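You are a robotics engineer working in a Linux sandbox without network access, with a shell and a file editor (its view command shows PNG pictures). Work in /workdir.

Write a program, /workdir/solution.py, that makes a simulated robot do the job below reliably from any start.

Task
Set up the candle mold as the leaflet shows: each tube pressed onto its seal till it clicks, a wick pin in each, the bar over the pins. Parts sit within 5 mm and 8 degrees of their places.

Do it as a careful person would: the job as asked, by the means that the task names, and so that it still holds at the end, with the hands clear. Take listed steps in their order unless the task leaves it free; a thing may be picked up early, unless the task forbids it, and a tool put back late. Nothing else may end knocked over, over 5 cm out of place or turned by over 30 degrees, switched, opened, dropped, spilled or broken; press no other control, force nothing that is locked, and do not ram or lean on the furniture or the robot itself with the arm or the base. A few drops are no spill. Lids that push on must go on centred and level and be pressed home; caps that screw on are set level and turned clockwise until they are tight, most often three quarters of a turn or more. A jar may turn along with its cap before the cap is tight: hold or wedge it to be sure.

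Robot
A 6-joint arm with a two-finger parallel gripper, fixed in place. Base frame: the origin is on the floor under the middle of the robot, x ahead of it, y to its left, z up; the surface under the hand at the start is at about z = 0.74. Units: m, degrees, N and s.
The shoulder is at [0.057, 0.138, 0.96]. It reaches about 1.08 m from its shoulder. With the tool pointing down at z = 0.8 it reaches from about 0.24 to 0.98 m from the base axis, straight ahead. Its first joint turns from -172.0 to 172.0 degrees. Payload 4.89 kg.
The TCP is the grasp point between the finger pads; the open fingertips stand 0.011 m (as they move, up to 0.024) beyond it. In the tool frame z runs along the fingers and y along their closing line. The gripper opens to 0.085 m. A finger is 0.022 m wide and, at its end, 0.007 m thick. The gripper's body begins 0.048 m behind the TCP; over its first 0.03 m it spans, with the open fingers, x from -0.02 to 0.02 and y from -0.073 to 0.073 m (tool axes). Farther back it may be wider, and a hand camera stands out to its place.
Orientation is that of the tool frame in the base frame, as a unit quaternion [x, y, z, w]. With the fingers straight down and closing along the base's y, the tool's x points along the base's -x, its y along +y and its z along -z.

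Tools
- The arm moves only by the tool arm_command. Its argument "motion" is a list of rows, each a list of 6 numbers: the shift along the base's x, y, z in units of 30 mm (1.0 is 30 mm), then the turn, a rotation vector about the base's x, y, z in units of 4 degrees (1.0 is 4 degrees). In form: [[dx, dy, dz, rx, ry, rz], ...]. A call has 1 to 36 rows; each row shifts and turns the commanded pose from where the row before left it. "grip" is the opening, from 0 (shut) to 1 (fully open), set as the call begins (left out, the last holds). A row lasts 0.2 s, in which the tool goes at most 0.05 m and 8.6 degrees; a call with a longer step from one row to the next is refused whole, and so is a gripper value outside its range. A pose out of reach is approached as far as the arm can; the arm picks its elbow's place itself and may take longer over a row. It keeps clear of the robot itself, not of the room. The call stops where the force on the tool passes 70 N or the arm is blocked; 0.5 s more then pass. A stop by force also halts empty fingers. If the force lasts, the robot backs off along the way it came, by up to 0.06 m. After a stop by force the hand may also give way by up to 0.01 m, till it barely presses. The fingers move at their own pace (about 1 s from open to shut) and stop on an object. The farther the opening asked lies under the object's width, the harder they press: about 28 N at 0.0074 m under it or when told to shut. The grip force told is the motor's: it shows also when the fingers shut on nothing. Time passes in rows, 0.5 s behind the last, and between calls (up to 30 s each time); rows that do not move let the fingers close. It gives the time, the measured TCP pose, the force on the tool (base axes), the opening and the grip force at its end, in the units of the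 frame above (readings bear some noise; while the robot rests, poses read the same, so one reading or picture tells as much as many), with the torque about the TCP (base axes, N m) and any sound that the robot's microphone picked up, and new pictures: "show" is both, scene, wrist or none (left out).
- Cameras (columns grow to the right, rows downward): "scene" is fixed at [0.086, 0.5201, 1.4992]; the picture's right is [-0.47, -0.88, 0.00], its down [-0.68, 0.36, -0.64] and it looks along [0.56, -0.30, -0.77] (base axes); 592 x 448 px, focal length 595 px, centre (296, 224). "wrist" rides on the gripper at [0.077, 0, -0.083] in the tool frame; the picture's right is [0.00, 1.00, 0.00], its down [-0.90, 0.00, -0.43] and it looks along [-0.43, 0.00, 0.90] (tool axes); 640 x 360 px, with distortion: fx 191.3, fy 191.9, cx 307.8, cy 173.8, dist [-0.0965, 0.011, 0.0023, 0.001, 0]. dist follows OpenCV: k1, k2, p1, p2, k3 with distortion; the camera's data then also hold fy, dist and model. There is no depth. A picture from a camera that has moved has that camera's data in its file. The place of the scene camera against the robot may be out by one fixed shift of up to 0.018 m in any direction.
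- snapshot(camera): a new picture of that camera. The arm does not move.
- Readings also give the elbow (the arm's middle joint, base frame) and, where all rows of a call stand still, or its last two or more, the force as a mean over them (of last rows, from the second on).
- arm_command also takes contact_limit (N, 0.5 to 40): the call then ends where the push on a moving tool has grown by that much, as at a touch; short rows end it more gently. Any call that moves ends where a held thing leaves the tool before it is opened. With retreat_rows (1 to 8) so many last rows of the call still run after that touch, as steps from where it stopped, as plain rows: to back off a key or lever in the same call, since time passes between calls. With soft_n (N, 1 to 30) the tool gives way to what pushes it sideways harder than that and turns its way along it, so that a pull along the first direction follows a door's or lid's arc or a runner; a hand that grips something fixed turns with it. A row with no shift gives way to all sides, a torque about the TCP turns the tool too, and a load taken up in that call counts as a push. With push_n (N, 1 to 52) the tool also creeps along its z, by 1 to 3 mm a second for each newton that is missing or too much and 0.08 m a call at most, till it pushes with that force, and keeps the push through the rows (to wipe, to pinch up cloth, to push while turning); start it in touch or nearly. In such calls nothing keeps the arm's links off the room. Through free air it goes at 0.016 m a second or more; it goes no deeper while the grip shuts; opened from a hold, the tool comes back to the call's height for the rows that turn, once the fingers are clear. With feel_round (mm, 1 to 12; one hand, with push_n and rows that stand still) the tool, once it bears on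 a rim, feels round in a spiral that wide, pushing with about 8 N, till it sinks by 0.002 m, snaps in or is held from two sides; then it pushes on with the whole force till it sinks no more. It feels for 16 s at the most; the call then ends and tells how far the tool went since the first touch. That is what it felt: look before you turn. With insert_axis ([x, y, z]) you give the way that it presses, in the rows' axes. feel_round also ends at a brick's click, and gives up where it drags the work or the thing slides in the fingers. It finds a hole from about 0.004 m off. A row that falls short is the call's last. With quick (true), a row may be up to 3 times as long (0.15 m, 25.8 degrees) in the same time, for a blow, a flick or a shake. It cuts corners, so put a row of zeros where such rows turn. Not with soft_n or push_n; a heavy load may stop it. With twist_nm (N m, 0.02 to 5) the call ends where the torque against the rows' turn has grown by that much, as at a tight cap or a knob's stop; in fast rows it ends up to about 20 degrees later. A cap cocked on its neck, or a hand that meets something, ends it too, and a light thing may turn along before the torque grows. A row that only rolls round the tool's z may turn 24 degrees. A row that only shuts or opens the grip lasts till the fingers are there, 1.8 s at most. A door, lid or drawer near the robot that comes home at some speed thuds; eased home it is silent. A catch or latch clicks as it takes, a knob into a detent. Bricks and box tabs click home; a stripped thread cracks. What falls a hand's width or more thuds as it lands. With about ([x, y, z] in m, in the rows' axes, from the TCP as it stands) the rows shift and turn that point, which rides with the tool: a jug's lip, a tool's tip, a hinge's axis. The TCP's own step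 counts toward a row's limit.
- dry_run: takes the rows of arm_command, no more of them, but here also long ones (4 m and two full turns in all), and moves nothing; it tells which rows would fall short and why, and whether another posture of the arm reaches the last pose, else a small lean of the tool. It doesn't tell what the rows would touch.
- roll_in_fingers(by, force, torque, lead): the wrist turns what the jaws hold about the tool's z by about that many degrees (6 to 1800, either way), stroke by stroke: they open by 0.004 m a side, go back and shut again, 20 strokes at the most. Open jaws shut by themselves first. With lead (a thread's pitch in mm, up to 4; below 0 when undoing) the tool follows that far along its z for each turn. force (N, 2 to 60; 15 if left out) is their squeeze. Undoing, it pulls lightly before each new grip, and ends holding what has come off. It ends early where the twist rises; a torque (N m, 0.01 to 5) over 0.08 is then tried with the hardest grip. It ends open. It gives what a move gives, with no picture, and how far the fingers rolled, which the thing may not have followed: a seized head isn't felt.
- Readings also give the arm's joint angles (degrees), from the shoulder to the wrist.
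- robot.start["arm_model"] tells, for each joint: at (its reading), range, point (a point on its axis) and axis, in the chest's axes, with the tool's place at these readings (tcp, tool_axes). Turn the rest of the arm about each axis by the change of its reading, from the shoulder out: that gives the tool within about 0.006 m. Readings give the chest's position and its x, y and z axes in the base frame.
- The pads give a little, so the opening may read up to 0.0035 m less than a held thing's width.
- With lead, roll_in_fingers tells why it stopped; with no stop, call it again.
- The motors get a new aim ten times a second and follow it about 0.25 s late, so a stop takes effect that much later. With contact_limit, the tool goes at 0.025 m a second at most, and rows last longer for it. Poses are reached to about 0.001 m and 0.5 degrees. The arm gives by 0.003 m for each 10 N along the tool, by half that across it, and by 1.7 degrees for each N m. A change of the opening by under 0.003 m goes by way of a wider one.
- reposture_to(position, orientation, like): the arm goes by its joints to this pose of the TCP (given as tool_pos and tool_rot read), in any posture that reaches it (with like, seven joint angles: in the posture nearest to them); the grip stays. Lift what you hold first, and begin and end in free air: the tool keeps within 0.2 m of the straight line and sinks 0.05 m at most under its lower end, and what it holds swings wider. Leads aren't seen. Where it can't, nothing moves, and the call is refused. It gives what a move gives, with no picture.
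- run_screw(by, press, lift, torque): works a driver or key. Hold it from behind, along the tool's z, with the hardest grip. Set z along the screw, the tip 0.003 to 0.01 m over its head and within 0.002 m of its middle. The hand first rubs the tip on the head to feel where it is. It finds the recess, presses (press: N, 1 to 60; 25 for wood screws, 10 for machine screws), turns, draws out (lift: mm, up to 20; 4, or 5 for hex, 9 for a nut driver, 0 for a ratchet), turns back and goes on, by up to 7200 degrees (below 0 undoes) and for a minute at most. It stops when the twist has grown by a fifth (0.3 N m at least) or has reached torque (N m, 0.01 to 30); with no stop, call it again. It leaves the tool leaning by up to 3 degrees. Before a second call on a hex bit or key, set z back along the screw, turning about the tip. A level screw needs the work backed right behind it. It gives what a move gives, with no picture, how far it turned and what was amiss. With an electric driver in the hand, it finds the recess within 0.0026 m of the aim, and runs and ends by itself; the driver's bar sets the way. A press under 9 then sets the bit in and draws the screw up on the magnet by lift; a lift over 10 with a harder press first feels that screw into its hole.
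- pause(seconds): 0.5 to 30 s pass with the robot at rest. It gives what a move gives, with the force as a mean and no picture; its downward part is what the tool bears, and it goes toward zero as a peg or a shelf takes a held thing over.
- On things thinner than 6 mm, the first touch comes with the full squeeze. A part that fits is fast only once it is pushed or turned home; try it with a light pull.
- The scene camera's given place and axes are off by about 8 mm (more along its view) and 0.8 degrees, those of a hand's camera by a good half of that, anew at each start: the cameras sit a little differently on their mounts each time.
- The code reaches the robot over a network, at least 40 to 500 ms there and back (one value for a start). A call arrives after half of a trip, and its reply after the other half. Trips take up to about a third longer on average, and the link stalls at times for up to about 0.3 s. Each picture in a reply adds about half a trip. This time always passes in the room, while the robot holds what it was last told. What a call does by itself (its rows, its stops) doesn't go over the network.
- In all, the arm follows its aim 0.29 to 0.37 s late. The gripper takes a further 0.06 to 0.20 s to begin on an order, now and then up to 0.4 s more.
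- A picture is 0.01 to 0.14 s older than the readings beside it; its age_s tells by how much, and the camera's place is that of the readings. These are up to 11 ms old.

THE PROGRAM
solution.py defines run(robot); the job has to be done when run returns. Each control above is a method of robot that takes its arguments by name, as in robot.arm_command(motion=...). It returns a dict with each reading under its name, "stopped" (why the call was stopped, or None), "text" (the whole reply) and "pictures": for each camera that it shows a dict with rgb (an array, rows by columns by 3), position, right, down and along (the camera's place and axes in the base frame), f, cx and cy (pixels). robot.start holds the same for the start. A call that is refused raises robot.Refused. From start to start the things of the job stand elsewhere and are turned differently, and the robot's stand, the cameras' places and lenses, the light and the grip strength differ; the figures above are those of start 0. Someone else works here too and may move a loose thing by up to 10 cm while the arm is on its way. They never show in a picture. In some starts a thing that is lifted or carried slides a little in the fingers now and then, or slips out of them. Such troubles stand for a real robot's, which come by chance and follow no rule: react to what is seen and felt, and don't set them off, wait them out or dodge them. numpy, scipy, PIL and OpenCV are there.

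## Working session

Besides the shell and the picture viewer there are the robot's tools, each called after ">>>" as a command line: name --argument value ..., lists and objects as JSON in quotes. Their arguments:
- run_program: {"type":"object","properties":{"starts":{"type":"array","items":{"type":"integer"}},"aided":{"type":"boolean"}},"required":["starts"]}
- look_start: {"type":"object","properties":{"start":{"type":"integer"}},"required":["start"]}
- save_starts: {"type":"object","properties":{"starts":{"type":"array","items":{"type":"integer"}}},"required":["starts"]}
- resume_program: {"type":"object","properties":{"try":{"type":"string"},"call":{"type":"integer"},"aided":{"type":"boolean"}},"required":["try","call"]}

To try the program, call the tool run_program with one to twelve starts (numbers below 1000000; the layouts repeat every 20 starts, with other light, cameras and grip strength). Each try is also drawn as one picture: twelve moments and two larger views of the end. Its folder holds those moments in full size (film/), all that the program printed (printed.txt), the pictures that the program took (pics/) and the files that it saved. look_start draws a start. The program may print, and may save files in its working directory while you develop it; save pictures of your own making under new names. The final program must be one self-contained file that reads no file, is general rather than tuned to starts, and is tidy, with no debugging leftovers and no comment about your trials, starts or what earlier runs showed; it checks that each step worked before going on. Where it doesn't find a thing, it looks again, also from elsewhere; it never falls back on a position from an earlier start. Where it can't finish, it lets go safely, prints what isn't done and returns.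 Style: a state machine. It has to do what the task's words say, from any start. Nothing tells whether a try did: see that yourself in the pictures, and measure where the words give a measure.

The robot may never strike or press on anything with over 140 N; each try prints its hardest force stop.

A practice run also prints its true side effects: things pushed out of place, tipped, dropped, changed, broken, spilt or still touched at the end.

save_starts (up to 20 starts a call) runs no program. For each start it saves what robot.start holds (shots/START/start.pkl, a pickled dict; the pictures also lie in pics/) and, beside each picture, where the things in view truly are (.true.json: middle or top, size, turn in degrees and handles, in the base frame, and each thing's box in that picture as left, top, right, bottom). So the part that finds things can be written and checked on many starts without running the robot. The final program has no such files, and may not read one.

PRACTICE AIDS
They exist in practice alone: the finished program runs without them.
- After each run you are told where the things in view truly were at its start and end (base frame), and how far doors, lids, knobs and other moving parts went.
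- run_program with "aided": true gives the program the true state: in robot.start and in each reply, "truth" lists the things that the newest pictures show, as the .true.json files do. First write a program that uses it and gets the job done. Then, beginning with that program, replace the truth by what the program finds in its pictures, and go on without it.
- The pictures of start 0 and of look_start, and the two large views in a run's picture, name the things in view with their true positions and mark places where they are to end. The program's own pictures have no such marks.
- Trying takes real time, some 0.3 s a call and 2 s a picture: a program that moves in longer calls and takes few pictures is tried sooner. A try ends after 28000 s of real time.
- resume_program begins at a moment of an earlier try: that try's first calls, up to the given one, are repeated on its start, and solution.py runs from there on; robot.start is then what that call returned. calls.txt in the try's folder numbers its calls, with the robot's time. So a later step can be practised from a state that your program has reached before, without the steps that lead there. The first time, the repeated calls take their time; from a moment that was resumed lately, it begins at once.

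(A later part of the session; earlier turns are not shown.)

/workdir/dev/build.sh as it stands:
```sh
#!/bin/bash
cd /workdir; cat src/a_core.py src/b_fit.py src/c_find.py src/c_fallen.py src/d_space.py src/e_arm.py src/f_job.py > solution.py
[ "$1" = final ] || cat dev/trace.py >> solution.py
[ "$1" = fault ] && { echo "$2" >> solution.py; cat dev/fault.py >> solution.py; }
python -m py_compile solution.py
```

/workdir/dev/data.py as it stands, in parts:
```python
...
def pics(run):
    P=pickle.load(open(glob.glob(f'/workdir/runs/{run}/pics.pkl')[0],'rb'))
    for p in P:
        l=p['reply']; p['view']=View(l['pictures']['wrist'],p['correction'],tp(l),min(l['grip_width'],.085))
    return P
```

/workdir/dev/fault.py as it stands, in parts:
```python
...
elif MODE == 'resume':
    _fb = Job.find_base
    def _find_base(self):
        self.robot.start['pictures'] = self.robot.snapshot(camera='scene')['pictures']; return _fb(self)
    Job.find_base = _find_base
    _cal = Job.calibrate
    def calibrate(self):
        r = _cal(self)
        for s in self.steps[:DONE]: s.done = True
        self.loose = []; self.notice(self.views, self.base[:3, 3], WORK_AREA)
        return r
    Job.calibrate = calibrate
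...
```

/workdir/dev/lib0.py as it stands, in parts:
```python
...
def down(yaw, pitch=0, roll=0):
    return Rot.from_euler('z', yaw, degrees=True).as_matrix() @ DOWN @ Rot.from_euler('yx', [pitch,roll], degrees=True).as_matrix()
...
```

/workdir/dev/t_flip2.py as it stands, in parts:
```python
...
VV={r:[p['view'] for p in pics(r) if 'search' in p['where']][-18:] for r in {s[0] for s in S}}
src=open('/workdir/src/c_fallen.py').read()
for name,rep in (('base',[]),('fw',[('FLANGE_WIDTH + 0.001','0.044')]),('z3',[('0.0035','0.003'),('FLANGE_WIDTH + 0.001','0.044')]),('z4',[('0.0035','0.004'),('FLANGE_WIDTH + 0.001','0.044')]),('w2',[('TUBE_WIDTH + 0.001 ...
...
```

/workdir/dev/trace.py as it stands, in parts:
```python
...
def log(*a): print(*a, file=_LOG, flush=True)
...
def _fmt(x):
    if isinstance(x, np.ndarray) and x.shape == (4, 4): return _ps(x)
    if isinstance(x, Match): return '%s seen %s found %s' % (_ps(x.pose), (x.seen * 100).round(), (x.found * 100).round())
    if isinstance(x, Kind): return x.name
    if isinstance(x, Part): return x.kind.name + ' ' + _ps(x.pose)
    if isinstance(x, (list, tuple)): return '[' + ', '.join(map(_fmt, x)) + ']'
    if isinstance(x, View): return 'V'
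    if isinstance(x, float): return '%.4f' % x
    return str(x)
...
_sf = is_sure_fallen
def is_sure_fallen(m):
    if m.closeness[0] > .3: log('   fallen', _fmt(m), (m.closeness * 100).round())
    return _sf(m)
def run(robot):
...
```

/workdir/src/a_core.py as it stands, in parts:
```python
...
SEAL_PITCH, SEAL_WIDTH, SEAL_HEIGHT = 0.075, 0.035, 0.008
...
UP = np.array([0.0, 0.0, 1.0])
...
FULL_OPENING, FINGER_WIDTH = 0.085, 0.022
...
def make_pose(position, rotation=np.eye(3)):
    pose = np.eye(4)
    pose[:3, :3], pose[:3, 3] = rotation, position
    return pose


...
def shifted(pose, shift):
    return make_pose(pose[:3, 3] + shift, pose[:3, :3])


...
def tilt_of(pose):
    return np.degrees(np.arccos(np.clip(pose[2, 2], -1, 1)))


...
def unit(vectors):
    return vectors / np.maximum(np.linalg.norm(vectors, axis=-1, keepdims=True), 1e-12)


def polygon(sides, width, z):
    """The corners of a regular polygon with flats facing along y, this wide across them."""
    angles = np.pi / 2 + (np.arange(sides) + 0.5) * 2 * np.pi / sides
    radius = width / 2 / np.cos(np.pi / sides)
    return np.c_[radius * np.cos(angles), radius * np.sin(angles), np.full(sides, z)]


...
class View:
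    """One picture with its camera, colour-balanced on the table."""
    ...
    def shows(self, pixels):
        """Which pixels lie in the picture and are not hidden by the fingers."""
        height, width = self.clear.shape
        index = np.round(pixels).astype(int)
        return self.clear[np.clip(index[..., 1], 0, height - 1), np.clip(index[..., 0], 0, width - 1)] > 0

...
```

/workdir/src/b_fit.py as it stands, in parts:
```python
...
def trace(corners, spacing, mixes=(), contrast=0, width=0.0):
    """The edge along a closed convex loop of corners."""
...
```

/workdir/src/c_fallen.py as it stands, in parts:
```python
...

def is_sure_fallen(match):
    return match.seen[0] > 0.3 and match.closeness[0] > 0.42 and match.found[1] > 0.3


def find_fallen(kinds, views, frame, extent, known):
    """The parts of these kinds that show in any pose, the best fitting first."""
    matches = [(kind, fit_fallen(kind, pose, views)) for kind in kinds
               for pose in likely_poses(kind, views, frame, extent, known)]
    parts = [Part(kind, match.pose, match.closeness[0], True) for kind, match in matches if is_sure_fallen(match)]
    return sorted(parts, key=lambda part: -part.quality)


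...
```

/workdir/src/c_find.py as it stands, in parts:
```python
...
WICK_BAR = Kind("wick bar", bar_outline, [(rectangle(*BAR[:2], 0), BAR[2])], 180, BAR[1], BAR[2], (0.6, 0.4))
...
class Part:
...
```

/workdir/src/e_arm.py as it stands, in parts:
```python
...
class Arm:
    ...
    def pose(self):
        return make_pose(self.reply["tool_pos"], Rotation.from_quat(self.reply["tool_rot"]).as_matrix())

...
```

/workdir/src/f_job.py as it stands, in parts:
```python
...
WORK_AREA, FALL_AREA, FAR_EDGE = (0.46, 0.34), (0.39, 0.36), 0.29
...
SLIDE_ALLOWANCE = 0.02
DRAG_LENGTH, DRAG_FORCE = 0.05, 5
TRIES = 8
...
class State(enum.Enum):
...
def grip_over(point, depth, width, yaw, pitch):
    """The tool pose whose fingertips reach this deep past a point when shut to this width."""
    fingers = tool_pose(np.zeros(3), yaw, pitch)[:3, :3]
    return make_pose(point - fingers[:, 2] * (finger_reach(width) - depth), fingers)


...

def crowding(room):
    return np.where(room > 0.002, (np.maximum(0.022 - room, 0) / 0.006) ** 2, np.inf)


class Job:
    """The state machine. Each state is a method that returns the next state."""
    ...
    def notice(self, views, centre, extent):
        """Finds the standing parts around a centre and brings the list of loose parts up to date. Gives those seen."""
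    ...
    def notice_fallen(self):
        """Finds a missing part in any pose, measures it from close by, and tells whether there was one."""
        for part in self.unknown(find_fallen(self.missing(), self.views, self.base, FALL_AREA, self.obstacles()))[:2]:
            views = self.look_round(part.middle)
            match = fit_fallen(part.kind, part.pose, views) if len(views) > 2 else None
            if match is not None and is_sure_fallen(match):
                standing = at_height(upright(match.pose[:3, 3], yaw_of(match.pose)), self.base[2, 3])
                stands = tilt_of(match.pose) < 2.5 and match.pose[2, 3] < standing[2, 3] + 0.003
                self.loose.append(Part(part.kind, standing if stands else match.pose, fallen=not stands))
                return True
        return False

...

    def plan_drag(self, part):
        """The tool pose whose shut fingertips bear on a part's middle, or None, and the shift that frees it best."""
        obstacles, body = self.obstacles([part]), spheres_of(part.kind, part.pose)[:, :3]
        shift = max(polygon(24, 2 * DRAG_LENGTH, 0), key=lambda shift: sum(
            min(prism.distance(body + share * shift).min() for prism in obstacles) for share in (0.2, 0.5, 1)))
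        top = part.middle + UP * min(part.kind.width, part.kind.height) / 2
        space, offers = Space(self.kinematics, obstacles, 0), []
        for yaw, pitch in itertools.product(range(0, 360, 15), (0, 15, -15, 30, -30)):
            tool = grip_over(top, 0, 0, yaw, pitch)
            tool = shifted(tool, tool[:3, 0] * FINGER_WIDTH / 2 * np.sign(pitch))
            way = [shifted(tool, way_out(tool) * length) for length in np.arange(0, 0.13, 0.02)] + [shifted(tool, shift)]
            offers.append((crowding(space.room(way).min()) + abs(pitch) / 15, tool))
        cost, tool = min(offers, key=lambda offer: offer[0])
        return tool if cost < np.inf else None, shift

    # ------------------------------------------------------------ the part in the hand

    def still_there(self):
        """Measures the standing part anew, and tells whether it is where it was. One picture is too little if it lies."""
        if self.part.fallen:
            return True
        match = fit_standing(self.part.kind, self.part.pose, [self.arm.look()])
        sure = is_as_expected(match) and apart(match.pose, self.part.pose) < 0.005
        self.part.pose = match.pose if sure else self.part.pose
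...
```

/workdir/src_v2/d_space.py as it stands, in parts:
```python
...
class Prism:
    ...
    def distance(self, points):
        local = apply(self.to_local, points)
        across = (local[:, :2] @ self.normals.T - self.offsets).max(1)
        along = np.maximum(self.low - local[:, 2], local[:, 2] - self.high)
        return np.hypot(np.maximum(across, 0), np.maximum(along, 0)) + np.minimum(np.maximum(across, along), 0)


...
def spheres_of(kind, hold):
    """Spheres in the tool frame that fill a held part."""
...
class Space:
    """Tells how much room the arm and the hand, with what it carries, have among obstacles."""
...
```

>>> resume_program --try "020_start42" --call 196 --aided true

```text
start 42: the program ran to its end; ended at 369 s after 17 calls; force stops 0; side effects: none; picture: runs/022_start42/film.png
truly, at the start (base frame, m): wick pin middle [0.581, 0.586, 0.792], turned 169.0 degrees; wick pin middle [0.765, 0.389, 0.792], turned -22.0 degrees; wick pin middle [0.73, 0.436, 0.792], turned -33.0 degrees; wick bar middle [0.725, 0.227, 0.747], turned 162.0 degrees; round mold tube middle [0.475, 0.275, 0.777], turned 157.0 degrees; square mold tube middle [0.555, 0.193, 0.777], turned -137.0 degrees; six-sided mold tube middle [0.371, 0.489, 0.777], turned 32.0 degrees
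truly, at the end (base frame, m): wick pin middle [0.573, 0.459, 0.812], turned 155.0 degrees; wick pin middle [0.625, 0.406, 0.812], turned -25.0 degrees; wick pin middle [0.678, 0.354, 0.812], turned -34.0 degrees; wick bar middle [0.725, 0.227, 0.747], turned 162.0 degrees; round mold tube middle [0.573, 0.46, 0.79], turned 173.0 degrees; square mold tube middle [0.626, 0.407, 0.79], turned -135.0 degrees; six-sided mold tube middle [0.679, 0.354, 0.79], turned 14.0 degrees; corrugated card middle [0.221, 0.684, 0.756], turned -45.0 degrees
Stopped: the mold's base was not found.
Not done: the whole job
```

```bash
cd /workdir; python dev/flow.py 022; cat > dev/brief.sh <<'E'
#!/bin/bash
# state lines, drags and true poses of the current part
grep -E "^== (grip|drag|put_down|recover|give)|plan_drag|push_n|DROP|notice.* -> (True|\[wick bar)|fallen |true " /workdir/runs/$1/log.txt | sed 's/ in tool.*//' | awk '/true/{if($0==l)next; l=$0} {print}' | cut -c1-${2:-190}
E
chmod +x dev/brief.sh; dev/brief.sh 022_start42
```

```text
022_42  GIV
== give_up t=368.7 cpu=1 
```

```bash
cd /workdir; python - <<'E'
p='dev/fault.py'; s=open(p).read()
a=s.index("    _fb = Job.find_base"); b=s.index("    _cal = Job.calibrate")
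s=s[:a]+"""    def _find_base(self):
        P = _pickle.load(open('/workdir/runs/020_start%s/pics.pkl' % _os.getcwd().split('start')[-1], 'rb'))
        self.base, self._corr = P[-1]['base'], P[-1]['correction']
        self.views = [View(p['reply']['pictures']['wrist'], np.zeros(6), make_pose(p['reply']['tool_pos'], Rotation.from_quat(p['reply']['tool_rot']).as_matrix())) for p in P[:9]]
        self.overview = self.look_round = lambda *a: []
        return State.CALIBRATE
    Job.find_base = _find_base
"""+s[b:]
s=s.replace("        self.loose = []; self.notice(self.views, self.base[:3, 3], WORK_AREA)\n","        del self.overview, self.look_round\n        self.loose = []; self.notice(self.views, self.base[:3, 3], WORK_AREA)\n")
open(p,'w').write(s)
E
dev/build.sh fault "MODE='resume'; DONE=6; PLACES=[(0,-.049,.017,0),(0.005,-.054,.017,1),(0,-.043,.02,0)]"
```

```text
(no output)
```

>>> resume_program --try "020_start42" --call 196 --aided true

```text
start 42: the program ran to its end; ended at 1449 s after 315 calls; force stops 0; side effects: none; picture: runs/023_start42/film.png
truly, at the start (base frame, m): wick pin middle [0.581, 0.586, 0.792], turned 169.0 degrees; wick pin middle [0.765, 0.389, 0.792], turned -22.0 degrees; wick pin middle [0.73, 0.436, 0.792], turned -33.0 degrees; wick bar middle [0.725, 0.227, 0.747], turned 162.0 degrees; round mold tube middle [0.475, 0.275, 0.777], turned 157.0 degrees; square mold tube middle [0.555, 0.193, 0.777], turned -137.0 degrees; six-sided mold tube middle [0.371, 0.489, 0.777], turned 32.0 degrees
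truly, at the end (base frame, m): wick pin middle [0.573, 0.459, 0.812], turned 155.0 degrees; wick pin middle [0.626, 0.406, 0.812], turned -25.0 degrees; wick pin middle [0.678, 0.354, 0.812], turned -34.0 degrees; wick bar middle [0.549, 0.333, 0.752], turned -39.0 degrees; round mold tube middle [0.573, 0.46, 0.79], turned 173.0 degrees; square mold tube middle [0.626, 0.406, 0.791], turned -136.0 degrees; six-sided mold tube middle [0.679, 0.354, 0.79], turned 14.0 degrees; candle mold leaflet middle [0.812, 0.589, 0.873], turned -43.0 degrees
Stopped: no part for the next step was found that the hand can take.
Not done: the bar over the pins
```

```bash
cd /workdir; python dev/flow.py 023; dev/brief.sh 023_start42
```

```text
023_42  | 355 bar touch:carry DROP REC s DRA REC s | 462 bar touch:carry DROP REC s DRA REC s | 568 bar touch:carry DROP REC s s s s s s s s s s GIV
   notice -> [wick bar [724.3 226.7 738.9] y-18.2 t0.0]
   notice -> [wick bar [724.5 226.6 738.9] y-18.2 t0.0]
== grip t=355.6 cpu=19 the bar over the pins
       true [0.725, 0.227, 0.747] 162.0 0
       true [0.725, 0.226, 0.747] 162.0 0
       true [0.725, 0.226, 0.758] 162.0 0
   DROP placed
== recover t=395.2 cpu=19 the bar over the pins
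       true [0.586, 0.362, 0.747] -44.0 0
   notice -> [wick bar [585.4 361.1 738.9] y-44.3 t0.0]
   plan_drag -> [[585.4 358.5 779.3] y-90.0 t150.0, [-0. -0.  0.]]
== drag t=411.5 cpu=25 the bar over the pins
   plan_drag -> [[585.4 358.5 779.3] y-90.0 t150.0, [-0. -0.  0.]]
     #34 32 {'push_n': 5} [548.6 330.6 780. ] err [ 1.5  1.6 -0.1] F [1.3, 0.6, 6.9] g 0.0  
== recover t=436.7 cpu=25 the bar over the pins
       true [0.548, 0.331, 0.747] -45.0 0
   notice -> [wick bar [547.6 330.6 738.9] y-44.8 t0.0]
   notice -> [wick bar [547.4 330.8 738.9] y-44.9 t0.0]
== grip t=462.0 cpu=31 the bar over the pins
       true [0.547, 0.331, 0.759] -45.0 0
   DROP placed
== recover t=504.2 cpu=31 the bar over the pins
       true [0.59, 0.364, 0.747] 136.0 0
   notice -> [wick bar [589.1 363.4 738.9] y-43.8 t0.0]
   plan_drag -> [[587.2 361.5 779.3] y-135.0 t150.0, [-0. -0.  0.]]
== drag t=520.5 cpu=37 the bar over the pins
   plan_drag -> [[587.2 361.5 779.3] y-135.0 t150.0, [-0. -0.  0.]]
     #76 32 {'push_n': 5} [551.2 333.4 779.9] err [ 3.5  1.8 -0.2] F [2.2, 0.2, 9.3] g 0.0  
== recover t=543.9 cpu=37 the bar over the pins
       true [0.553, 0.335, 0.747] 136.0 0
   notice -> [wick bar [552.3 334.1 738.9] y-43.8 t0.0]
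   notice -> [wick bar [552.6 334.1 738.9] y-43.8 t0.0]
== grip t=568.2 cpu=43 the bar over the pins
       true [0.553, 0.334, 0.747] 136.0 0
       true [0.552, 0.334, 0.759] 136.0 0
   DROP placed
== recover t=609.7 cpu=43 the bar over the pins
       true [0.549, 0.333, 0.752] -39.0 90
   fallen [544.4 326.7 751. ] y-39.3 t90.3 seen [100. 100.] found [98. 72.] [90. 63.]
   fallen [544.8 327.1 750.4] y-39.3 t87.6 seen [98.  0.] found [88.  0.] [74.  0.]
   notice_fallen -> False
   fallen [544.4 326.6 751.2] y-39.3 t90.1 seen [ 95. 100.] found [97. 62.] [86. 53.]
   fallen [544.9 327.  750.7] y-39.3 t87.7 seen [98.  0.] found [87.  0.] [77.  0.]
   notice_fallen -> False
   fallen [544.4 326.7 751.2] y-39.3 t90.3 seen [87. 76.] found [96. 53.] [86. 45.]
   fallen [544.8 327.  750.8] y-39.3 t87.7 seen [98.  0.] found [88.  0.] [76.  0.]
   notice_fallen -> False
   fallen [544.4 326.7 751.1] y-39.3 t90.1 seen [90. 80.] found [93. 56.] [84. 49.]
   fallen [544.7 326.8 750.9] y-39.3 t88.3 seen [99.  0.] found [89.  0.] [76.  0.]
   notice_fallen -> False
   fallen [544.4 326.7 751.1] y-39.3 t90.1 seen [100. 100.] found [99. 72.] [90. 67.]
   fallen [544.9 327.  750.9] y-39.3 t87.9 seen [99.  0.] found [90.  0.] [78.  0.]
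   notice_fallen -> False
   fallen [544.4 326.7 751.2] y-39.3 t90.2 seen [94. 94.] found [97. 54.] [87. 49.]
   fallen [544.8 327.2 750.4] y-39.3 t88.0 seen [98.  0.] found [92.  0.] [78.  0.]
   notice_fallen -> False
   fallen [544.4 326.7 751.2] y-39.3 t90.1 seen [87. 73.] found [95. 56.] [85. 50.]
   fallen [544.7 326.9 751. ] y-39.3 t88.2 seen [99.  0.] found [91.  0.] [78.  0.]
   notice_fallen -> False
   fallen [544.4 326.7 751.2] y-39.3 t90.2 seen [90. 78.] found [93. 57.] [84. 51.]
   fallen [544.8 326.9 751. ] y-39.3 t87.8 seen [99.  0.] found [89.  0.] [79.  0.]
   notice_fallen -> False
== give_up t=1449.1 cpu=234 the bar over the pins
```

```bash
cd /workdir; python - <<'E'
p='src/f_job.py'; s=open(p).read()
a=s.index("    def plan_drag"); b=s.index("    # ------------------------------------------------------------ the part in the hand")
s=s[:a]+'''    def plan_drag(self, part):
        """The tool pose with an edge of the shut fingertips on a lying part, or None, and the shift that frees it.

        A shift across the part is liked best, as it also lays down a bar that stands on its edge.
        """
        obstacles, body = self.obstacles([part]), spheres_of(part.kind, part.pose)[:, :3]
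        lengthwise = part.pose[:3, 0 if part.kind is WICK_BAR else 2]

        def worth(shift):
            gaps = [min(prism.distance(body + share * shift).min() for prism in obstacles) for share in (0.2, 0.5, 1)]
            return np.minimum(gaps, 0.04).sum() + 0.2 * np.linalg.norm(np.cross(shift, lengthwise))
        shift = max(np.vstack([polygon(24, 2 * length, 0) for length in DRAG_LENGTHS]), key=worth)
        top = part.middle + UP * min(part.kind.width, part.kind.height) / 2
        space, offers = Space(self.kinematics, obstacles, 0), []
        for yaw, pitch in itertools.product(range(0, 360, 15), (15, -15, 30, -30)):
            tool = grip_over(top, 0, 0, yaw, pitch)
            tool = shifted(tool, tool[:3, 0] * FINGER_WIDTH / 2 * np.sign(pitch))
            room = space.room([shifted(tool, step) for step in (shift, *np.outer(np.arange(0, 0.13, 0.02), UP))]).min()
            offers.append((crowding(room) + abs(pitch) / 30 + 3 * abs(tool[:3, 1] @ unit(shift)), tool))
        cost, tool = min(offers, key=lambda offer: offer[0])
        return tool if cost < np.inf else None, shift

'''+s[b:]
s=s.replace("DRAG_LENGTH, DRAG_FORCE = 0.05, 5","DRAG_LENGTHS, DRAG_FORCE = (0.025, 0.05), 5")
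open(p,'w').write(s)
p='src/c_fallen.py'; s=open(p).read()
s=s.replace("    return match.seen[0] > 0.3 and match.closeness[0] > 0.42 and match.found[1] > 0.3","    return match.seen[0] > 0.3 and match.closeness[0] > (0.42 if match.found[1] > 0.3 else 0.65)")
open(p,'w').write(s)
E
grep -h "fallen \[" runs/01[6-9]*/log.txt runs/020*/log.txt | sed 's/.*seen//' | sort -t'[' -k4 | awk '{print}' | tail -50; sed -n 1,40p dev/t_fallen.py
```

```text
 [52. 58.] found [38. 17.] [30. 12.]
 [70.  0.] found [41.  0.] [31.  0.]
 [72.  0.] found [44.  0.] [31.  0.]
 [66. 67.] found [44. 20.] [31. 13.]
 [ 81. 100.] found [43. 44.] [31. 27.]
 [88. 64.] found [42. 49.] [31. 36.]
 [84. 67.] found [38. 14.] [32.  7.]
 [80. 57.] found [38. 35.] [32. 30.]
 [65.  0.] found [46.  0.] [33.  0.]
 [76. 94.] found [41.  7.] [33.  5.]
 [ 77. 100.] found [42. 43.] [33. 34.]
 [76.  0.] found [43.  0.] [34.  0.]
 [79. 46.] found [43. 33.] [34. 15.]
 [84. 72.] found [41. 26.] [34. 17.]
 [78. 80.] found [47. 64.] [34. 46.]
 [ 76. 100.] found [42. 62.] [34. 57.]
 [59. 75.] found [49.  2.] [36.  2.]
 [44. 50.] found [53. 86.] [36. 85.]
 [42. 71.] found [51. 50.] [38. 40.]
 [84. 73.] found [56. 59.] [40. 45.]
 [100. 100.] found [61. 90.] [50. 82.]
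 [100. 100.] found [61. 88.] [50. 83.]
 [ 96. 100.] found [66. 96.] [52. 89.]
 [84.  0.] found [66.  0.] [58.  0.]
 [77. 50.] found [73. 88.] [58. 73.]
 [ 99. 100.] found [80. 69.] [59. 57.]
 [90.  0.] found [75.  0.] [61.  0.]
 [100. 100.] found [75. 88.] [61. 75.]
 [ 99. 100.] found [73. 91.] [61. 79.]
 [ 78. 100.] found [ 76. 100.] [61. 91.]
 [ 99. 100.] found [ 73. 100.] [61. 97.]
 [ 99. 100.] found [ 74. 100.] [63. 94.]
 [100. 100.] found [81. 67.] [65. 60.]
 [100. 100.] found [84. 95.] [67. 88.]
 [100. 100.] found [80. 99.] [68. 92.]
 [100. 100.] found [79. 98.] [70. 87.]
 [100. 100.] found [85. 97.] [70. 88.]
 [100. 100.] found [85. 96.] [71. 84.]
 [85. 85.] found [81. 94.] [71. 85.]
 [100. 100.] found [90. 90.] [74. 86.]
 [83. 80.] found [94. 91.] [75. 81.]
 [100. 100.] found [87. 95.] [77. 83.]
from data import *
def known_of(base,V,things):
    lf=find_leaflet(V,base); row=base@upright([0,.15,0])
    K=[leaflet_prism(lf,-.214,.214),Prism(base,rectangle(PLATE[0]+.04,PLATE[1],0),PLATE[2])]
    for t in things:
        k=KINDS.get(t['name'].replace(' mold',''))
        if k and t['tilt']<1.5 and t['centre'][2]<.84: K+=prisms_of(Part(k,upright(np.array(t['centre'])-UP*(k.height/2+.001),t['yaw'])))
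    return K
def fallen_truth(P):
    T={}
    for p in P:
        for t in p['reply']['truth']: T[(t['name'],tuple(np.round(t['centre'],2)))]=t
    return list(T.values())
if __name__=='__main__':
  ims=[]
  for r in sys.argv[1:]:
    P=[p for p in pics(r) if 'search' in p['where']][-18:]; base=P[0]['base']; V=[p['view'] for p in P[:9]]
    things=fallen_truth(P); K=known_of(base,V,things)
    F=[t for t in things if t['name'].replace(' mold','') in KINDS and (t['tilt']>=1.5 or t['centre'][2]>=.84)]
    for name in {t['name'] for t in F}:
        kind=KINDS[name.replace(' mold','')]; t0=time.time()
        print(r,name,[(t['centre'],t['tilt']) for t in F if t['name']==name])
        for pose in likely_poses(kind,V,base,(.38,.3),K):
            m=fit_fallen(kind,fit_fallen(kind,pose,V).pose,V); opp=[x.closeness for x in g['LAST'] if x.pose[:3,2]@m.pose[:3,2]<0]; opp=max(opp,key=lambda c:c[0]+.5*c[1]) if opp else ''; c=apply(m.pose,UP*kind.height/2)
            t=min(F,key=lambda t:np.linalg.norm(t['centre']-c)); e=(c-t['centre'])*1000
            if t['name']==name and np.linalg.norm(e)<30 or (np.linalg.norm(e)>30 and m.closeness[0]>.2): print('    ',t['name'][:6],'moved %.0f'%(1000*np.linalg.norm(c-apply(pose,UP*kind.height/2))),'err',e.round(1),'tilt %.0f/%d'%(tilt_of(m.pose),t['tilt']),'found',m.found,'close',m.closeness,'flipped',opp)
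            if t['name']==name and np.linalg.norm(e)<30:
                v=max(V,key=lambda v:v.scale(c)*v.shows(v.project(c))*(abs(v.project(c)-v.centre)<[200,120]).all()); x,y=np.clip(v.project(c)-65,0,[510,230]).astype(int)
                ims.append(overlay(g,v,[(fallen_outline(kind),m.pose)],3,(x,y,130,130)))
  cv2.imwrite('/workdir/v/a.png',grid(ims,4))
```

```bash
cd /workdir; python - <<'E'
p='src/c_fallen.py'; s=open(p).read()
s=s.replace('''def is_sure_fallen(match):
    return match.seen[0] > 0.3 and match.closeness[0] > (0.42 if match.found[1] > 0.3 else 0.65)''','''def is_sure_fallen(kind, match):
    """Whether the silhouette fits and the second edge shows. A bar on its edge hides its holes."""
    needed = 0.42 if match.found[1] > 0.3 else 0.6 if kind is WICK_BAR else 1
    return match.seen[0] > 0.3 and match.closeness[0] > needed''')
s=s.replace('''    parts = [Part(kind, match.pose, match.closeness[0], True) for kind, match in matches if is_sure_fallen(match)]''','''    parts = [Part(kind, match.pose, match.closeness[0], True) for kind, match in matches if is_sure_fallen(kind, match)]''')
open(p,'w').write(s)
p='src/f_job.py'; s=open(p).read()
s=s.replace("is_sure_fallen(match)","is_sure_fallen(part.kind, match)")
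open(p,'w').write(s)
p='dev/trace.py'; s=open(p).read()
s=s.replace("def is_sure_fallen(m):","def is_sure_fallen(k, m):").replace("return _sf(m)","return _sf(k, m)")
s=s.replace("    if isinstance(x, Match):","    if isinstance(x, np.ndarray) and x.shape == (3,): return str(x * 1000)\n    if isinstance(x, Match):")
open(p,'w').write(s)
E
dev/build.sh fault "MODE='resume'; DONE=6; PLACES=[(0,-.12,.014,0,42,0,0),(0,-.046,.022,0,25,0,0),(0,-.041,.022,0,25,0,0),(0,.05,.022,0,-25,0,0)]"
```

```text
(no output)
```

>>> resume_program --try "020_start42" --call 196 --aided true

```text
start 42: the program ran to its end; ended at 1221 s after 318 calls; force stops 0; side effects: none; picture: runs/024_start42/film.png
truly, at the start (base frame, m): wick pin middle [0.581, 0.586, 0.792], turned 169.0 degrees; wick pin middle [0.765, 0.389, 0.792], turned -22.0 degrees; wick pin middle [0.73, 0.436, 0.792], turned -33.0 degrees; wick bar middle [0.725, 0.227, 0.747], turned 162.0 degrees; round mold tube middle [0.475, 0.275, 0.777], turned 157.0 degrees; square mold tube middle [0.555, 0.193, 0.777], turned -137.0 degrees; six-sided mold tube middle [0.371, 0.489, 0.777], turned 32.0 degrees
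truly, at the end (base frame, m): wick pin middle [0.573, 0.459, 0.812], turned 155.0 degrees; wick pin middle [0.625, 0.406, 0.812], turned -25.0 degrees; wick pin middle [0.678, 0.354, 0.812], turned -34.0 degrees; wick bar middle [0.626, 0.406, 0.834], turned -45.0 degrees; round mold tube middle [0.573, 0.46, 0.79], turned 173.0 degrees; square mold tube middle [0.626, 0.407, 0.79], turned -135.0 degrees; six-sided mold tube middle [0.679, 0.354, 0.79], turned 14.0 degrees; candle mold leaflet middle [0.812, 0.589, 0.873], turned -43.0 degrees
```

```bash
cd /workdir; python dev/flow.py 024; dev/brief.sh 024_start42
```

```text
024_42  | 356 bar DROP REC s | 427 bar DROP REC s DRA REC s DRA REC s | 577 bar DROP REC s s F DRA REC s s F DRA REC s s F DRA REC s | 1054 bar DROP REC s DRA REC s | 1165 bar
   notice -> [wick bar [724.3 226.7 738.9] y-18.2 t0.0]
   notice -> [wick bar [724.4 226.7 738.9] y-18.3 t0.0]
== grip t=356.1 cpu=20 the bar over the pins
       true [0.725, 0.227, 0.747] 162.0 0
       true [0.724, 0.226, 0.747] 162.0 0
       true [0.724, 0.226, 0.759] 162.0 0
   DROP placed
== recover t=402.3 cpu=20 the bar over the pins
       true [0.543, 0.326, 0.747] -45.0 0
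   notice -> [wick bar [542.5 325.3 738.9] y-44.8 t0.0]
   notice -> [wick bar [542.7 325.2 738.9] y-44.8 t0.0]
== grip t=427.8 cpu=25 the bar over the pins
       true [0.543, 0.325, 0.759] -45.0 0
   DROP placed
== recover t=473.1 cpu=26 the bar over the pins
       true [0.59, 0.371, 0.753] 135.0 36
   notice -> [wick bar [587.5 368.4 738.9] y-45.0 t0.0]
   plan_drag -> [[585.6 366.6 779.3] y-135.0 t150.0, [-40.  -30.7   0. ]]
== drag t=490.3 cpu=31 the bar over the pins
   plan_drag -> [[585.6 366.6 779.3] y-135.0 t150.0, [-40.  -30.7   0. ]]
     #67 32 {'push_n': 5} [557.6 345.2 766.1] err [ 11.9   9.1 -20.3] F [0.9, 1.9, 6.5] g 0.0  
== recover t=513.2 cpu=31 the bar over the pins
       true [0.587, 0.369, 0.747] 135.0 0
   notice -> [wick bar [586.3 368.7 738.9] y-45.1 t0.0]
   plan_drag -> [[584.5 366.9 779.3] y-135.0 t150.0, [-40.  -30.7   0. ]]
== drag t=528.5 cpu=36 the bar over the pins
   plan_drag -> [[584.5 366.9 779.3] y-135.0 t150.0, [-40.  -30.7   0. ]]
     #81 32 {'push_n': 5} [548.  337.9 779.8] err [ 3.4  0.5 -0.1] F [1.7, 2.0, 10.5] g 0.0  
== recover t=552.8 cpu=37 the bar over the pins
       true [0.551, 0.34, 0.747] 135.0 0
   notice -> [wick bar [550.9 339.  738.9] y-45.1 t0.0]
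   notice -> [wick bar [551.2 338.9 738.9] y-45.1 t0.0]
== grip t=577.2 cpu=43 the bar over the pins
       true [0.551, 0.339, 0.747] 135.0 0
       true [0.551, 0.339, 0.759] 135.0 0
   DROP placed
== recover t=621.2 cpu=43 the bar over the pins
       true [0.59, 0.372, 0.752] -45.0 90
   fallen [585.3 366.3 751.4] y-45.1 t89.9 seen [ 98. 100.] found [94.  6.] [75.  5.]
   fallen [585.3 366.4 751.1] y-45.1 t89.6 seen [ 98. 100.] found [93.  6.] [84.  2.]
   notice_fallen -> True
   plan_drag -> [[588.4 369.5 784.6] y-135.0 t150.0, [-40.  -30.7   0. ]]
== drag t=745.7 cpu=65 the bar over the pins
   plan_drag -> [[588.4 369.5 784.6] y-135.0 t150.0, [-40.  -30.7   0. ]]
     #151 32 {'push_n': 5} [553.4 340.8 790.3] err [5.3 2.3 0.2] F [2.1, 2.8, 10.9] g 0.0  
== recover t=770.6 cpu=65 the bar over the pins
       true [0.556, 0.343, 0.752] -45.0 90
   fallen [551.  338.2 750.9] y-45.1 t86.9 seen [99.  0.] found [91.  0.] [79.  0.]
   fallen [550.8 338.1 751. ] y-45.1 t88.3 seen [99.  0.] found [85.  0.] [74.  0.]
   notice_fallen -> True
   plan_drag -> [[559.5 345.2 784.4] y-150.0 t165.0, [-40.  -30.7   0. ]]
== drag t=876.0 cpu=87 the bar over the pins
   plan_drag -> [[559.5 345.2 784.4] y-150.0 t165.0, [-40.  -30.7   0. ]]
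     #192 32 {'push_n': 5} [522.1 315.5 789.7] err [ 3.   0.3 -0.1] F [1.9, 0.9, 6.5] g 0.0  
== recover t=901.4 cpu=87 the bar over the pins
       true [0.519, 0.313, 0.752] -45.0 90
   fallen [513.3 307.3 752.1] y-45.1 t91.1 seen [100.   0.] found [100.   0.] [89.  0.]
   fallen [513.6 307.3 751.6] y-45.0 t90.5 seen [100.   0.] found [99.  0.] [84.  0.]
   notice_fallen -> True
   plan_drag -> [[515.5 309.1 784.8] y-135.0 t165.0, [-30.7 -40.    0. ]]
== drag t=1005.6 cpu=108 the bar over the pins
   plan_drag -> [[515.5 309.1 784.8] y-135.0 t165.0, [-30.7 -40.    0. ]]
     #233 32 {'push_n': 5} [479.  266.2 766. ] err [ -4.6  -3.5 -23.7] F [1.3, 2.1, 3.0] g 0.0  
== recover t=1030.3 cpu=109 the bar over the pins
       true [0.514, 0.307, 0.747] -45.0 180
   notice -> [wick bar [513.7 306.  738.9] y-44.7 t0.0]
   notice -> [wick bar [513.7 306.1 738.9] y-44.7 t0.0]
== grip t=1054.4 cpu=114 the bar over the pins
       true [0.513, 0.306, 0.747] -44.0 180
       true [0.513, 0.306, 0.759] -44.0 180
   DROP placed
== recover t=1094.8 cpu=115 the bar over the pins
       true [0.668, 0.448, 0.747] -45.0 180
   notice -> [wick bar [667.9 447.1 738.9] y-45.0 t0.0]
   plan_drag -> [[667.9 449.7 779.3] y-90.0 t150.0, [40.  30.7  0. ]]
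== drag t=1113.7 cpu=121 the bar over the pins
   plan_drag -> [[667.9 449.7 779.3] y-90.0 t150.0, [40.  30.7  0. ]]
     #277 32 {'push_n': 5} [707.7 479.9 779.6] err [-0.1 -0.9  0.1] F [-0.9, -1.8, 4.4] g 0.0  
== recover t=1138.0 cpu=121 the bar over the pins
       true [0.708, 0.478, 0.747] -45.0 180
   notice -> [wick bar [707.  476.9 738.9] y-44.6 t0.0]
   notice -> [wick bar [707.3 477.  738.9] y-44.6 t0.0]
== grip t=1165.6 cpu=128 the bar over the pins
       true [0.707, 0.477, 0.747] -44.0 180
       true [0.707, 0.477, 0.758] -44.0 180
       true [0.625, 0.406, 0.9] -45.0 180
       true [0.625, 0.406, 0.887] -45.0 180
       true [0.626, 0.406, 0.834] -45.0 180
```

```bash
cd /workdir; python - <<'E'
p='src/f_job.py'; s=open(p).read()
s=s.replace('''        A shift across the part is liked best, as it also lays down a bar that stands on its edge.''','''        The bar is drawn sideways from a little ahead of its middle, which also lays it down if it stands on its edge.''')
s=s.replace('''        """The tool pose with an edge of the shut fingertips on a lying part, or None, and the shift that frees it.
''','''        """The tool pose with the shut fingertips on a lying part, or None, and the shift that frees the part best.
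''')
s=s.replace('''        lengthwise = part.pose[:3, 0 if part.kind is WICK_BAR else 2]
''','''        lengthwise, ahead, pitches = part.pose[:3, 2], 0, (0, 15, -15, 30, -30)
        if part.kind is WICK_BAR:
            lengthwise, ahead, pitches = part.pose[:3, 0], 0.005, pitches[1:]
''')
s=s.replace("        top = part.middle + UP * min(part.kind.width, part.kind.height) / 2\n","        top = part.middle + UP * min(part.kind.width, part.kind.height) / 2 + ahead * unit(shift)\n")
s=s.replace("itertools.product(range(0, 360, 15), (15, -15, 30, -30))","itertools.product(range(0, 360, 15), pitches)")
open(p,'w').write(s)
E
dev/build.sh fault "MODE='resume'; DONE=6; PLACES=[(0,-.041,.022,0,25,0,0),(0.02,-.025,.128,5),(-.03,-.012,.128,20),(0.04,0.01,.128,-8),(0.09,-.02,.128,10)]"
```

```text
(no output)
```

>>> resume_program --try "020_start42" --call 196 --aided true

```text
start 42: the program ran to its end; ended at 1573 s after 421 calls; force stops 0; side effects: none; picture: runs/025_start42/film.png
truly, at the start (base frame, m): wick pin middle [0.581, 0.586, 0.792], turned 169.0 degrees; wick pin middle [0.765, 0.389, 0.792], turned -22.0 degrees; wick pin middle [0.73, 0.436, 0.792], turned -33.0 degrees; wick bar middle [0.725, 0.227, 0.747], turned 162.0 degrees; round mold tube middle [0.475, 0.275, 0.777], turned 157.0 degrees; square mold tube middle [0.555, 0.193, 0.777], turned -137.0 degrees; six-sided mold tube middle [0.371, 0.489, 0.777], turned 32.0 degrees
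truly, at the end (base frame, m): wick pin middle [0.573, 0.459, 0.812], turned 155.0 degrees; wick pin middle [0.625, 0.406, 0.812], turned -25.0 degrees; wick pin middle [0.678, 0.354, 0.812], turned -34.0 degrees; wick bar middle [0.625, 0.406, 0.834], turned 135.0 degrees; round mold tube middle [0.573, 0.46, 0.79], turned 173.0 degrees; square mold tube middle [0.626, 0.407, 0.79], turned -135.0 degrees; six-sided mold tube middle [0.679, 0.354, 0.79], turned 14.0 degrees; candle mold leaflet middle [0.812, 0.589, 0.873], turned -43.0 degrees
```

```bash
cd /workdir; python dev/flow.py 025; dev/brief.sh 025_start42 | grep -vE "plan_drag|notice ->" | head -90
```

```text
025_42  | 357 bar DROP REC s s F DRA REC s DRA REC s DRA REC s DRA REC s s F DRA REC s DRA REC s | 891 bar DROP REC s | 953 bar DROP REC s s F | 1125 bar DROP REC s s F DRA REC s s F DRA REC s | 1465 bar DROP REC s | 1522 bar
== grip t=357.0 cpu=21 the bar over the pins
       true [0.725, 0.227, 0.747] 162.0 0
       true [0.725, 0.226, 0.747] 162.0 0
       true [0.725, 0.225, 0.759] 162.0 0
   DROP placed
== recover t=399.8 cpu=21 the bar over the pins
       true [0.592, 0.371, 0.753] -45.0 44
   fallen [595.3 374.  746.8] y-45.0 t43.2 seen [100. 100.] found [ 97. 100.] [89. 94.]
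   fallen [595.2 374.  746.6] y-45.0 t43.0 seen [ 98. 100.] found [96. 99.] [90. 93.]
   notice_fallen -> True
== drag t=530.9 cpu=46 the bar over the pins
     #60 32 {'push_n': 5} [565.8 337.7 765.9] err [ 10.   12.3 -20.3] F [2.0, 3.2, 6.1] g 0.0001  
== recover t=554.8 cpu=46 the bar over the pins
       true [0.591, 0.368, 0.753] -45.0 34
== drag t=570.3 cpu=52 the bar over the pins
     #77 32 {'push_n': 5} [553.8 339.7 766. ] err [ 11.6  10.2 -16.3] F [5.7, 4.4, 12.3] g 0.0  
== recover t=602.4 cpu=52 the bar over the pins
       true [0.59, 0.369, 0.752] -45.0 34
== drag t=624.2 cpu=58 the bar over the pins
     #93 32 {'push_n': 5} [562.4 332.6 766.2] err [ 10.4  12.3 -16.3] F [3.5, 4.9, 11.2] g 0.0  
== recover t=649.5 cpu=58 the bar over the pins
       true [0.59, 0.368, 0.752] -45.0 32
== drag t=665.0 cpu=64 the bar over the pins
     #108 32 {'push_n': 5} [561.9 329.8 766.1] err [  9.6  11.2 -15.8] F [3.1, 5.9, 11.1] g 0.0002  
== recover t=690.0 cpu=64 the bar over the pins
       true [0.584, 0.359, 0.752] -45.0 90
   fallen [579.4 353.8 750.6] y-44.6 t89.2 seen [98.  0.] found [97.  0.] [87.  0.]
   fallen [579.1 353.7 751.3] y-44.6 t89.7 seen [100. 100.] found [80. 19.] [73. 12.]
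   notice_fallen -> True
== drag t=802.9 cpu=87 the bar over the pins
     #149 32 {'push_n': 5} [559.  323.9 766.1] err [ 10.7  11.2 -23.9] F [0.0, 0.5, 5.2] g 0.0  
== recover t=828.6 cpu=88 the bar over the pins
== drag t=844.0 cpu=93 the bar over the pins
     #163 32 {'push_n': 5} [548.5 311.3 780.1] err [ 3.4  3.8 -0.2] F [2.5, 1.9, 11.8] g 0.0  
== recover t=868.2 cpu=93 the bar over the pins
       true [0.555, 0.317, 0.747] -45.0 180
== grip t=891.7 cpu=99 the bar over the pins
       true [0.554, 0.317, 0.747] -45.0 180
       true [0.554, 0.317, 0.759] -45.0 180
   DROP placed
== recover t=928.6 cpu=99 the bar over the pins
       true [0.559, 0.288, 0.747] 134.0 180
== grip t=953.7 cpu=105 the bar over the pins
       true [0.559, 0.287, 0.747] 133.0 180
       true [0.559, 0.287, 0.76] 133.0 180
   DROP placed
== recover t=989.8 cpu=105 the bar over the pins
       true [0.574, 0.404, 0.759] 47.0 180
   fallen [573.7 403.6 750.7] y47.1 t0.9 seen [ 98. 100.] found [77. 85.] [69. 78.]
   fallen [573.5 403.5 750.9] y47.1 t1.2 seen [ 98. 100.] found [87. 89.] [80. 83.]
   notice_fallen -> True
== grip t=1125.4 cpu=129 the bar over the pins
       true [0.574, 0.404, 0.771] 47.0 180
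   DROP placed
== recover t=1152.4 cpu=129 the bar over the pins
       true [0.797, 0.432, 0.752] 128.0 90
   fallen [791.  427.5 751.1] y-51.7 t89.8 seen [88.  0.] found [99.  0.] [92.  0.]
   fallen [326.4 688.5 766.2] y-135.8 t162.6 seen [50.  0.] found [41.  0.] [31.  0.]
   fallen [403.5 691.2 827.7] y-92.4 t47.1 seen [40.  0.] found [39.  0.] [35.  0.]
   fallen [791.1 427.5 751.2] y-51.5 t89.5 seen [100.   0.] found [93.  0.] [85.  0.]
   notice_fallen -> True
== drag t=1267.9 cpu=152 the bar over the pins
     #310 32 {'push_n': 5} [757.5 410.1 766. ] err [  4.2   7.6 -23.7] F [2.1, 1.8, 6.7] g 0.0002  
== recover t=1290.0 cpu=153 the bar over the pins
       true [0.802, 0.435, 0.752] 128.0 90
   fallen [796.  430.3 751.3] y-51.7 t89.7 seen [97.  0.] found [93.  0.] [85.  0.]
   fallen [326.  689.1 764.7] y-135.4 t153.8 seen [62.  0.] found [40.  0.] [32.  0.]
   fallen [433.4 631.3 861.5] y-57.0 t155.8 seen [40.  0.] found [36.  0.] [31.  0.]
   fallen [796.1 430.3 751.2] y-51.8 t90.0 seen [100.   0.] found [93.  0.] [87.  0.]
   notice_fallen -> True
== drag t=1404.1 cpu=175 the bar over the pins
     #351 32 {'push_n': 5} [775.8 400.1 765.9] err [  4.1   6.2 -24. ] F [-1.6, 0.2, 2.8] g 0.0001  
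== recover t=1434.9 cpu=175 the bar over the pins
       true [0.806, 0.43, 0.747] 132.0 180
== grip t=1465.8 cpu=182 the bar over the pins
       true [0.806, 0.43, 0.758] 132.0 180
   DROP placed
== recover t=1499.2 cpu=183 the bar over the pins
       true [0.619, 0.235, 0.747] 180.0 180
== grip t=1522.9 cpu=189 the bar over the pins
       true [0.619, 0.234, 0.759] 180.0 180
       true [0.626, 0.405, 0.9] 135.0 180
       true [0.626, 0.405, 0.887] 135.0 180
       true [0.625, 0.406, 0.834] 135.0 180
```

```bash
cd /workdir; python - <<'E'
p='src/f_job.py'; s=open(p).read()
a=s.index("    def plan_drag"); b=s.index("    # ------------------------------------------------------------ the part in the hand")
s=s[:a]+'''    def plan_drag(self, part):
        """The tool pose with the shut fingertips on a lying part, or None, and the shift that frees the part best."""
        obstacles, body = self.obstacles([part]), spheres_of(part.kind, part.pose)[:, :3]
        lengthwise = part.pose[:3, 0 if part.kind is WICK_BAR else 2]

        def worth(shift):
            gaps = [min(prism.distance(body + share * shift).min() for prism in obstacles) for share in (0.2, 0.5, 1)]
            return np.minimum(gaps, 0.04).sum() + 0.2 * np.linalg.norm(np.cross(shift, lengthwise))
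        shift = max(np.vstack([polygon(24, 2 * length, 0) for length in DRAG_LENGTHS]), key=worth)
        space, way = Space(self.kinematics, obstacles, 0), (shift, *np.outer(np.arange(0, 0.13, 0.02), UP))
        offers = [(cost + crowding(space.room([shifted(tool, step) for step in way]).min()) / 4, tool)
                  for cost, tool in touches_for(part, unit(shift))]
        cost, tool = min(offers, key=lambda offer: offer[0])
        return tool if cost < np.inf else None, shift

'''+s[b:]
s=s.replace('''def crowding(room):''','''def touches_for(part, direction):
    """Tool poses with the shut fingertips on top of a lying part, to draw it this way, each with a cost.

    The bar is hooked behind its middle; if it stands on its edge, it is pressed ahead of that, which lays it down.
    """
    top = part.middle + UP * min(part.kind.width, part.kind.height) / 2
    spots, pitches = [top], (0, 15, -15, 30, -30)
    if part.kind is WICK_BAR:
        leads, pitches = (0.005,) if abs(tilt_of(part.pose) - 90) < 15 else (-0.008, 0), pitches[1:]
        spots = [top + lead * direction + along * SEAL_PITCH * part.pose[:3, 0]
                 for lead in leads for along in (0, 0.5, -0.5)]
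    for (rank, spot), yaw, pitch in itertools.product(enumerate(spots), range(0, 360, 15), pitches):
        tool = grip_over(spot, 0, 0, yaw, pitch)
        cost = rank + abs(pitch) / 30 + 3 * abs(tool[:3, 1] @ direction)
        yield cost, shifted(tool, tool[:3, 0] * FINGER_WIDTH / 2 * np.sign(pitch))


def crowding(room):''')
open(p,'w').write(s)
E
dev/build.sh fault "MODE='resume'; DONE=6; PLACES=[(0,-.041,.022,0,25,0,0),(0,-.046,.022,0,25,0,0),(0.01,-.0365,.026,0,25,0,0),(0.02,.046,.022,3,-25,0,0),(-.03,-.054,.017,1)]"
```

```text
(no output)
```

>>> resume_program --try "020_start42" --call 196 --aided true

```text
start 42: the program ran to its end; ended at 1139 s after 276 calls; force stops 0; side effects: none; picture: runs/026_start42/film.png
truly, at the start (base frame, m): wick pin middle [0.581, 0.586, 0.792], turned 169.0 degrees; wick pin middle [0.765, 0.389, 0.792], turned -22.0 degrees; wick pin middle [0.73, 0.436, 0.792], turned -33.0 degrees; wick bar middle [0.725, 0.227, 0.747], turned 162.0 degrees; round mold tube middle [0.475, 0.275, 0.777], turned 157.0 degrees; square mold tube middle [0.555, 0.193, 0.777], turned -137.0 degrees; six-sided mold tube middle [0.371, 0.489, 0.777], turned 32.0 degrees
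truly, at the end (base frame, m): wick pin middle [0.573, 0.459, 0.812], turned 155.0 degrees; wick pin middle [0.625, 0.406, 0.812], turned -25.0 degrees; wick pin middle [0.678, 0.354, 0.812], turned -34.0 degrees; wick bar middle [0.688, 0.447, 0.754], turned -27.0 degrees; round mold tube middle [0.573, 0.46, 0.791], turned 174.0 degrees; square mold tube middle [0.626, 0.407, 0.791], turned -135.0 degrees; six-sided mold tube middle [0.679, 0.354, 0.79], turned 14.0 degrees; candle mold leaflet middle [0.812, 0.589, 0.873], turned -43.0 degrees
Stopped: too many tries have failed.
Not done: the bar over the pins
```

```bash
cd /workdir; python dev/flow.py 026; dev/brief.sh 026_start42 | grep -vE "fallen|notice ->" | uniq | grep -A3 -E "DROP|== drag" | grep -v "^--" | head -70
```

```text
026_42  | 356 bar DROP REC s s F DRA REC s DRA REC s | 628 bar DROP REC s s F DRA REC s DRA REC s | 882 bar touch:carry DROP REC s | 951 bar DROP REC s | 1017 bar REC s | 1054 bar REC s | 1091 bar REC s | 1124 bar REC GIV
   DROP placed
== recover t=403.6 cpu=20 the bar over the pins
       true [0.592, 0.371, 0.753] -45.0 42
   plan_drag -> [[568.4 401.  785.2] y60.0 t150.0, [-30.7 -40.    0. ]]
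== drag t=530.2 cpu=44 the bar over the pins
   plan_drag -> [[568.4 401.  785.2] y60.0 t150.0, [-30.7 -40.    0. ]]
== recover t=555.8 cpu=46 the bar over the pins
       true [0.587, 0.366, 0.747] -45.0 0
== drag t=576.9 cpu=53 the bar over the pins
   plan_drag -> [[594.2 374.4 779.1] y-135.0 t165.0, [-30.7 -40.    0. ]]
     #80 32 {'push_n': 5} [564.6 336.2 779.8] err [1.2 2.4 0. ] F [0.5, 2.2, 6.2] g 0.0003  
== recover t=603.9 cpu=54 the bar over the pins
   DROP placed
== recover t=672.5 cpu=61 the bar over the pins
       true [0.59, 0.371, 0.753] 135.0 39
   plan_drag -> [[621.  347.1 785. ] y-135.0 t150.0, [-40.  -30.7   0. ]]
== drag t=797.5 cpu=85 the bar over the pins
   plan_drag -> [[621.  347.1 785. ] y-135.0 t150.0, [-40.  -30.7   0. ]]
== recover t=816.0 cpu=87 the bar over the pins
       true [0.585, 0.366, 0.747] 134.0 0
== drag t=831.3 cpu=94 the bar over the pins
   plan_drag -> [[589.  367.9 779.3] y-135.0 t150.0, [-40.  -30.7   0. ]]
     #160 32 {'push_n': 5} [554.  339.3 780. ] err [4.4 2.  0. ] F [2.3, 2.5, 11.2] g 0.0  
== recover t=858.0 cpu=96 the bar over the pins
   DROP placed
== recover t=922.8 cpu=102 the bar over the pins
       true [0.583, 0.349, 0.747] -44.0 0
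== grip t=951.0 cpu=109 the bar over the pins
   DROP placed
== recover t=989.9 cpu=109 the bar over the pins
       true [0.688, 0.447, 0.754] -27.0 9
== grip t=1017.3 cpu=116 the bar over the pins
```

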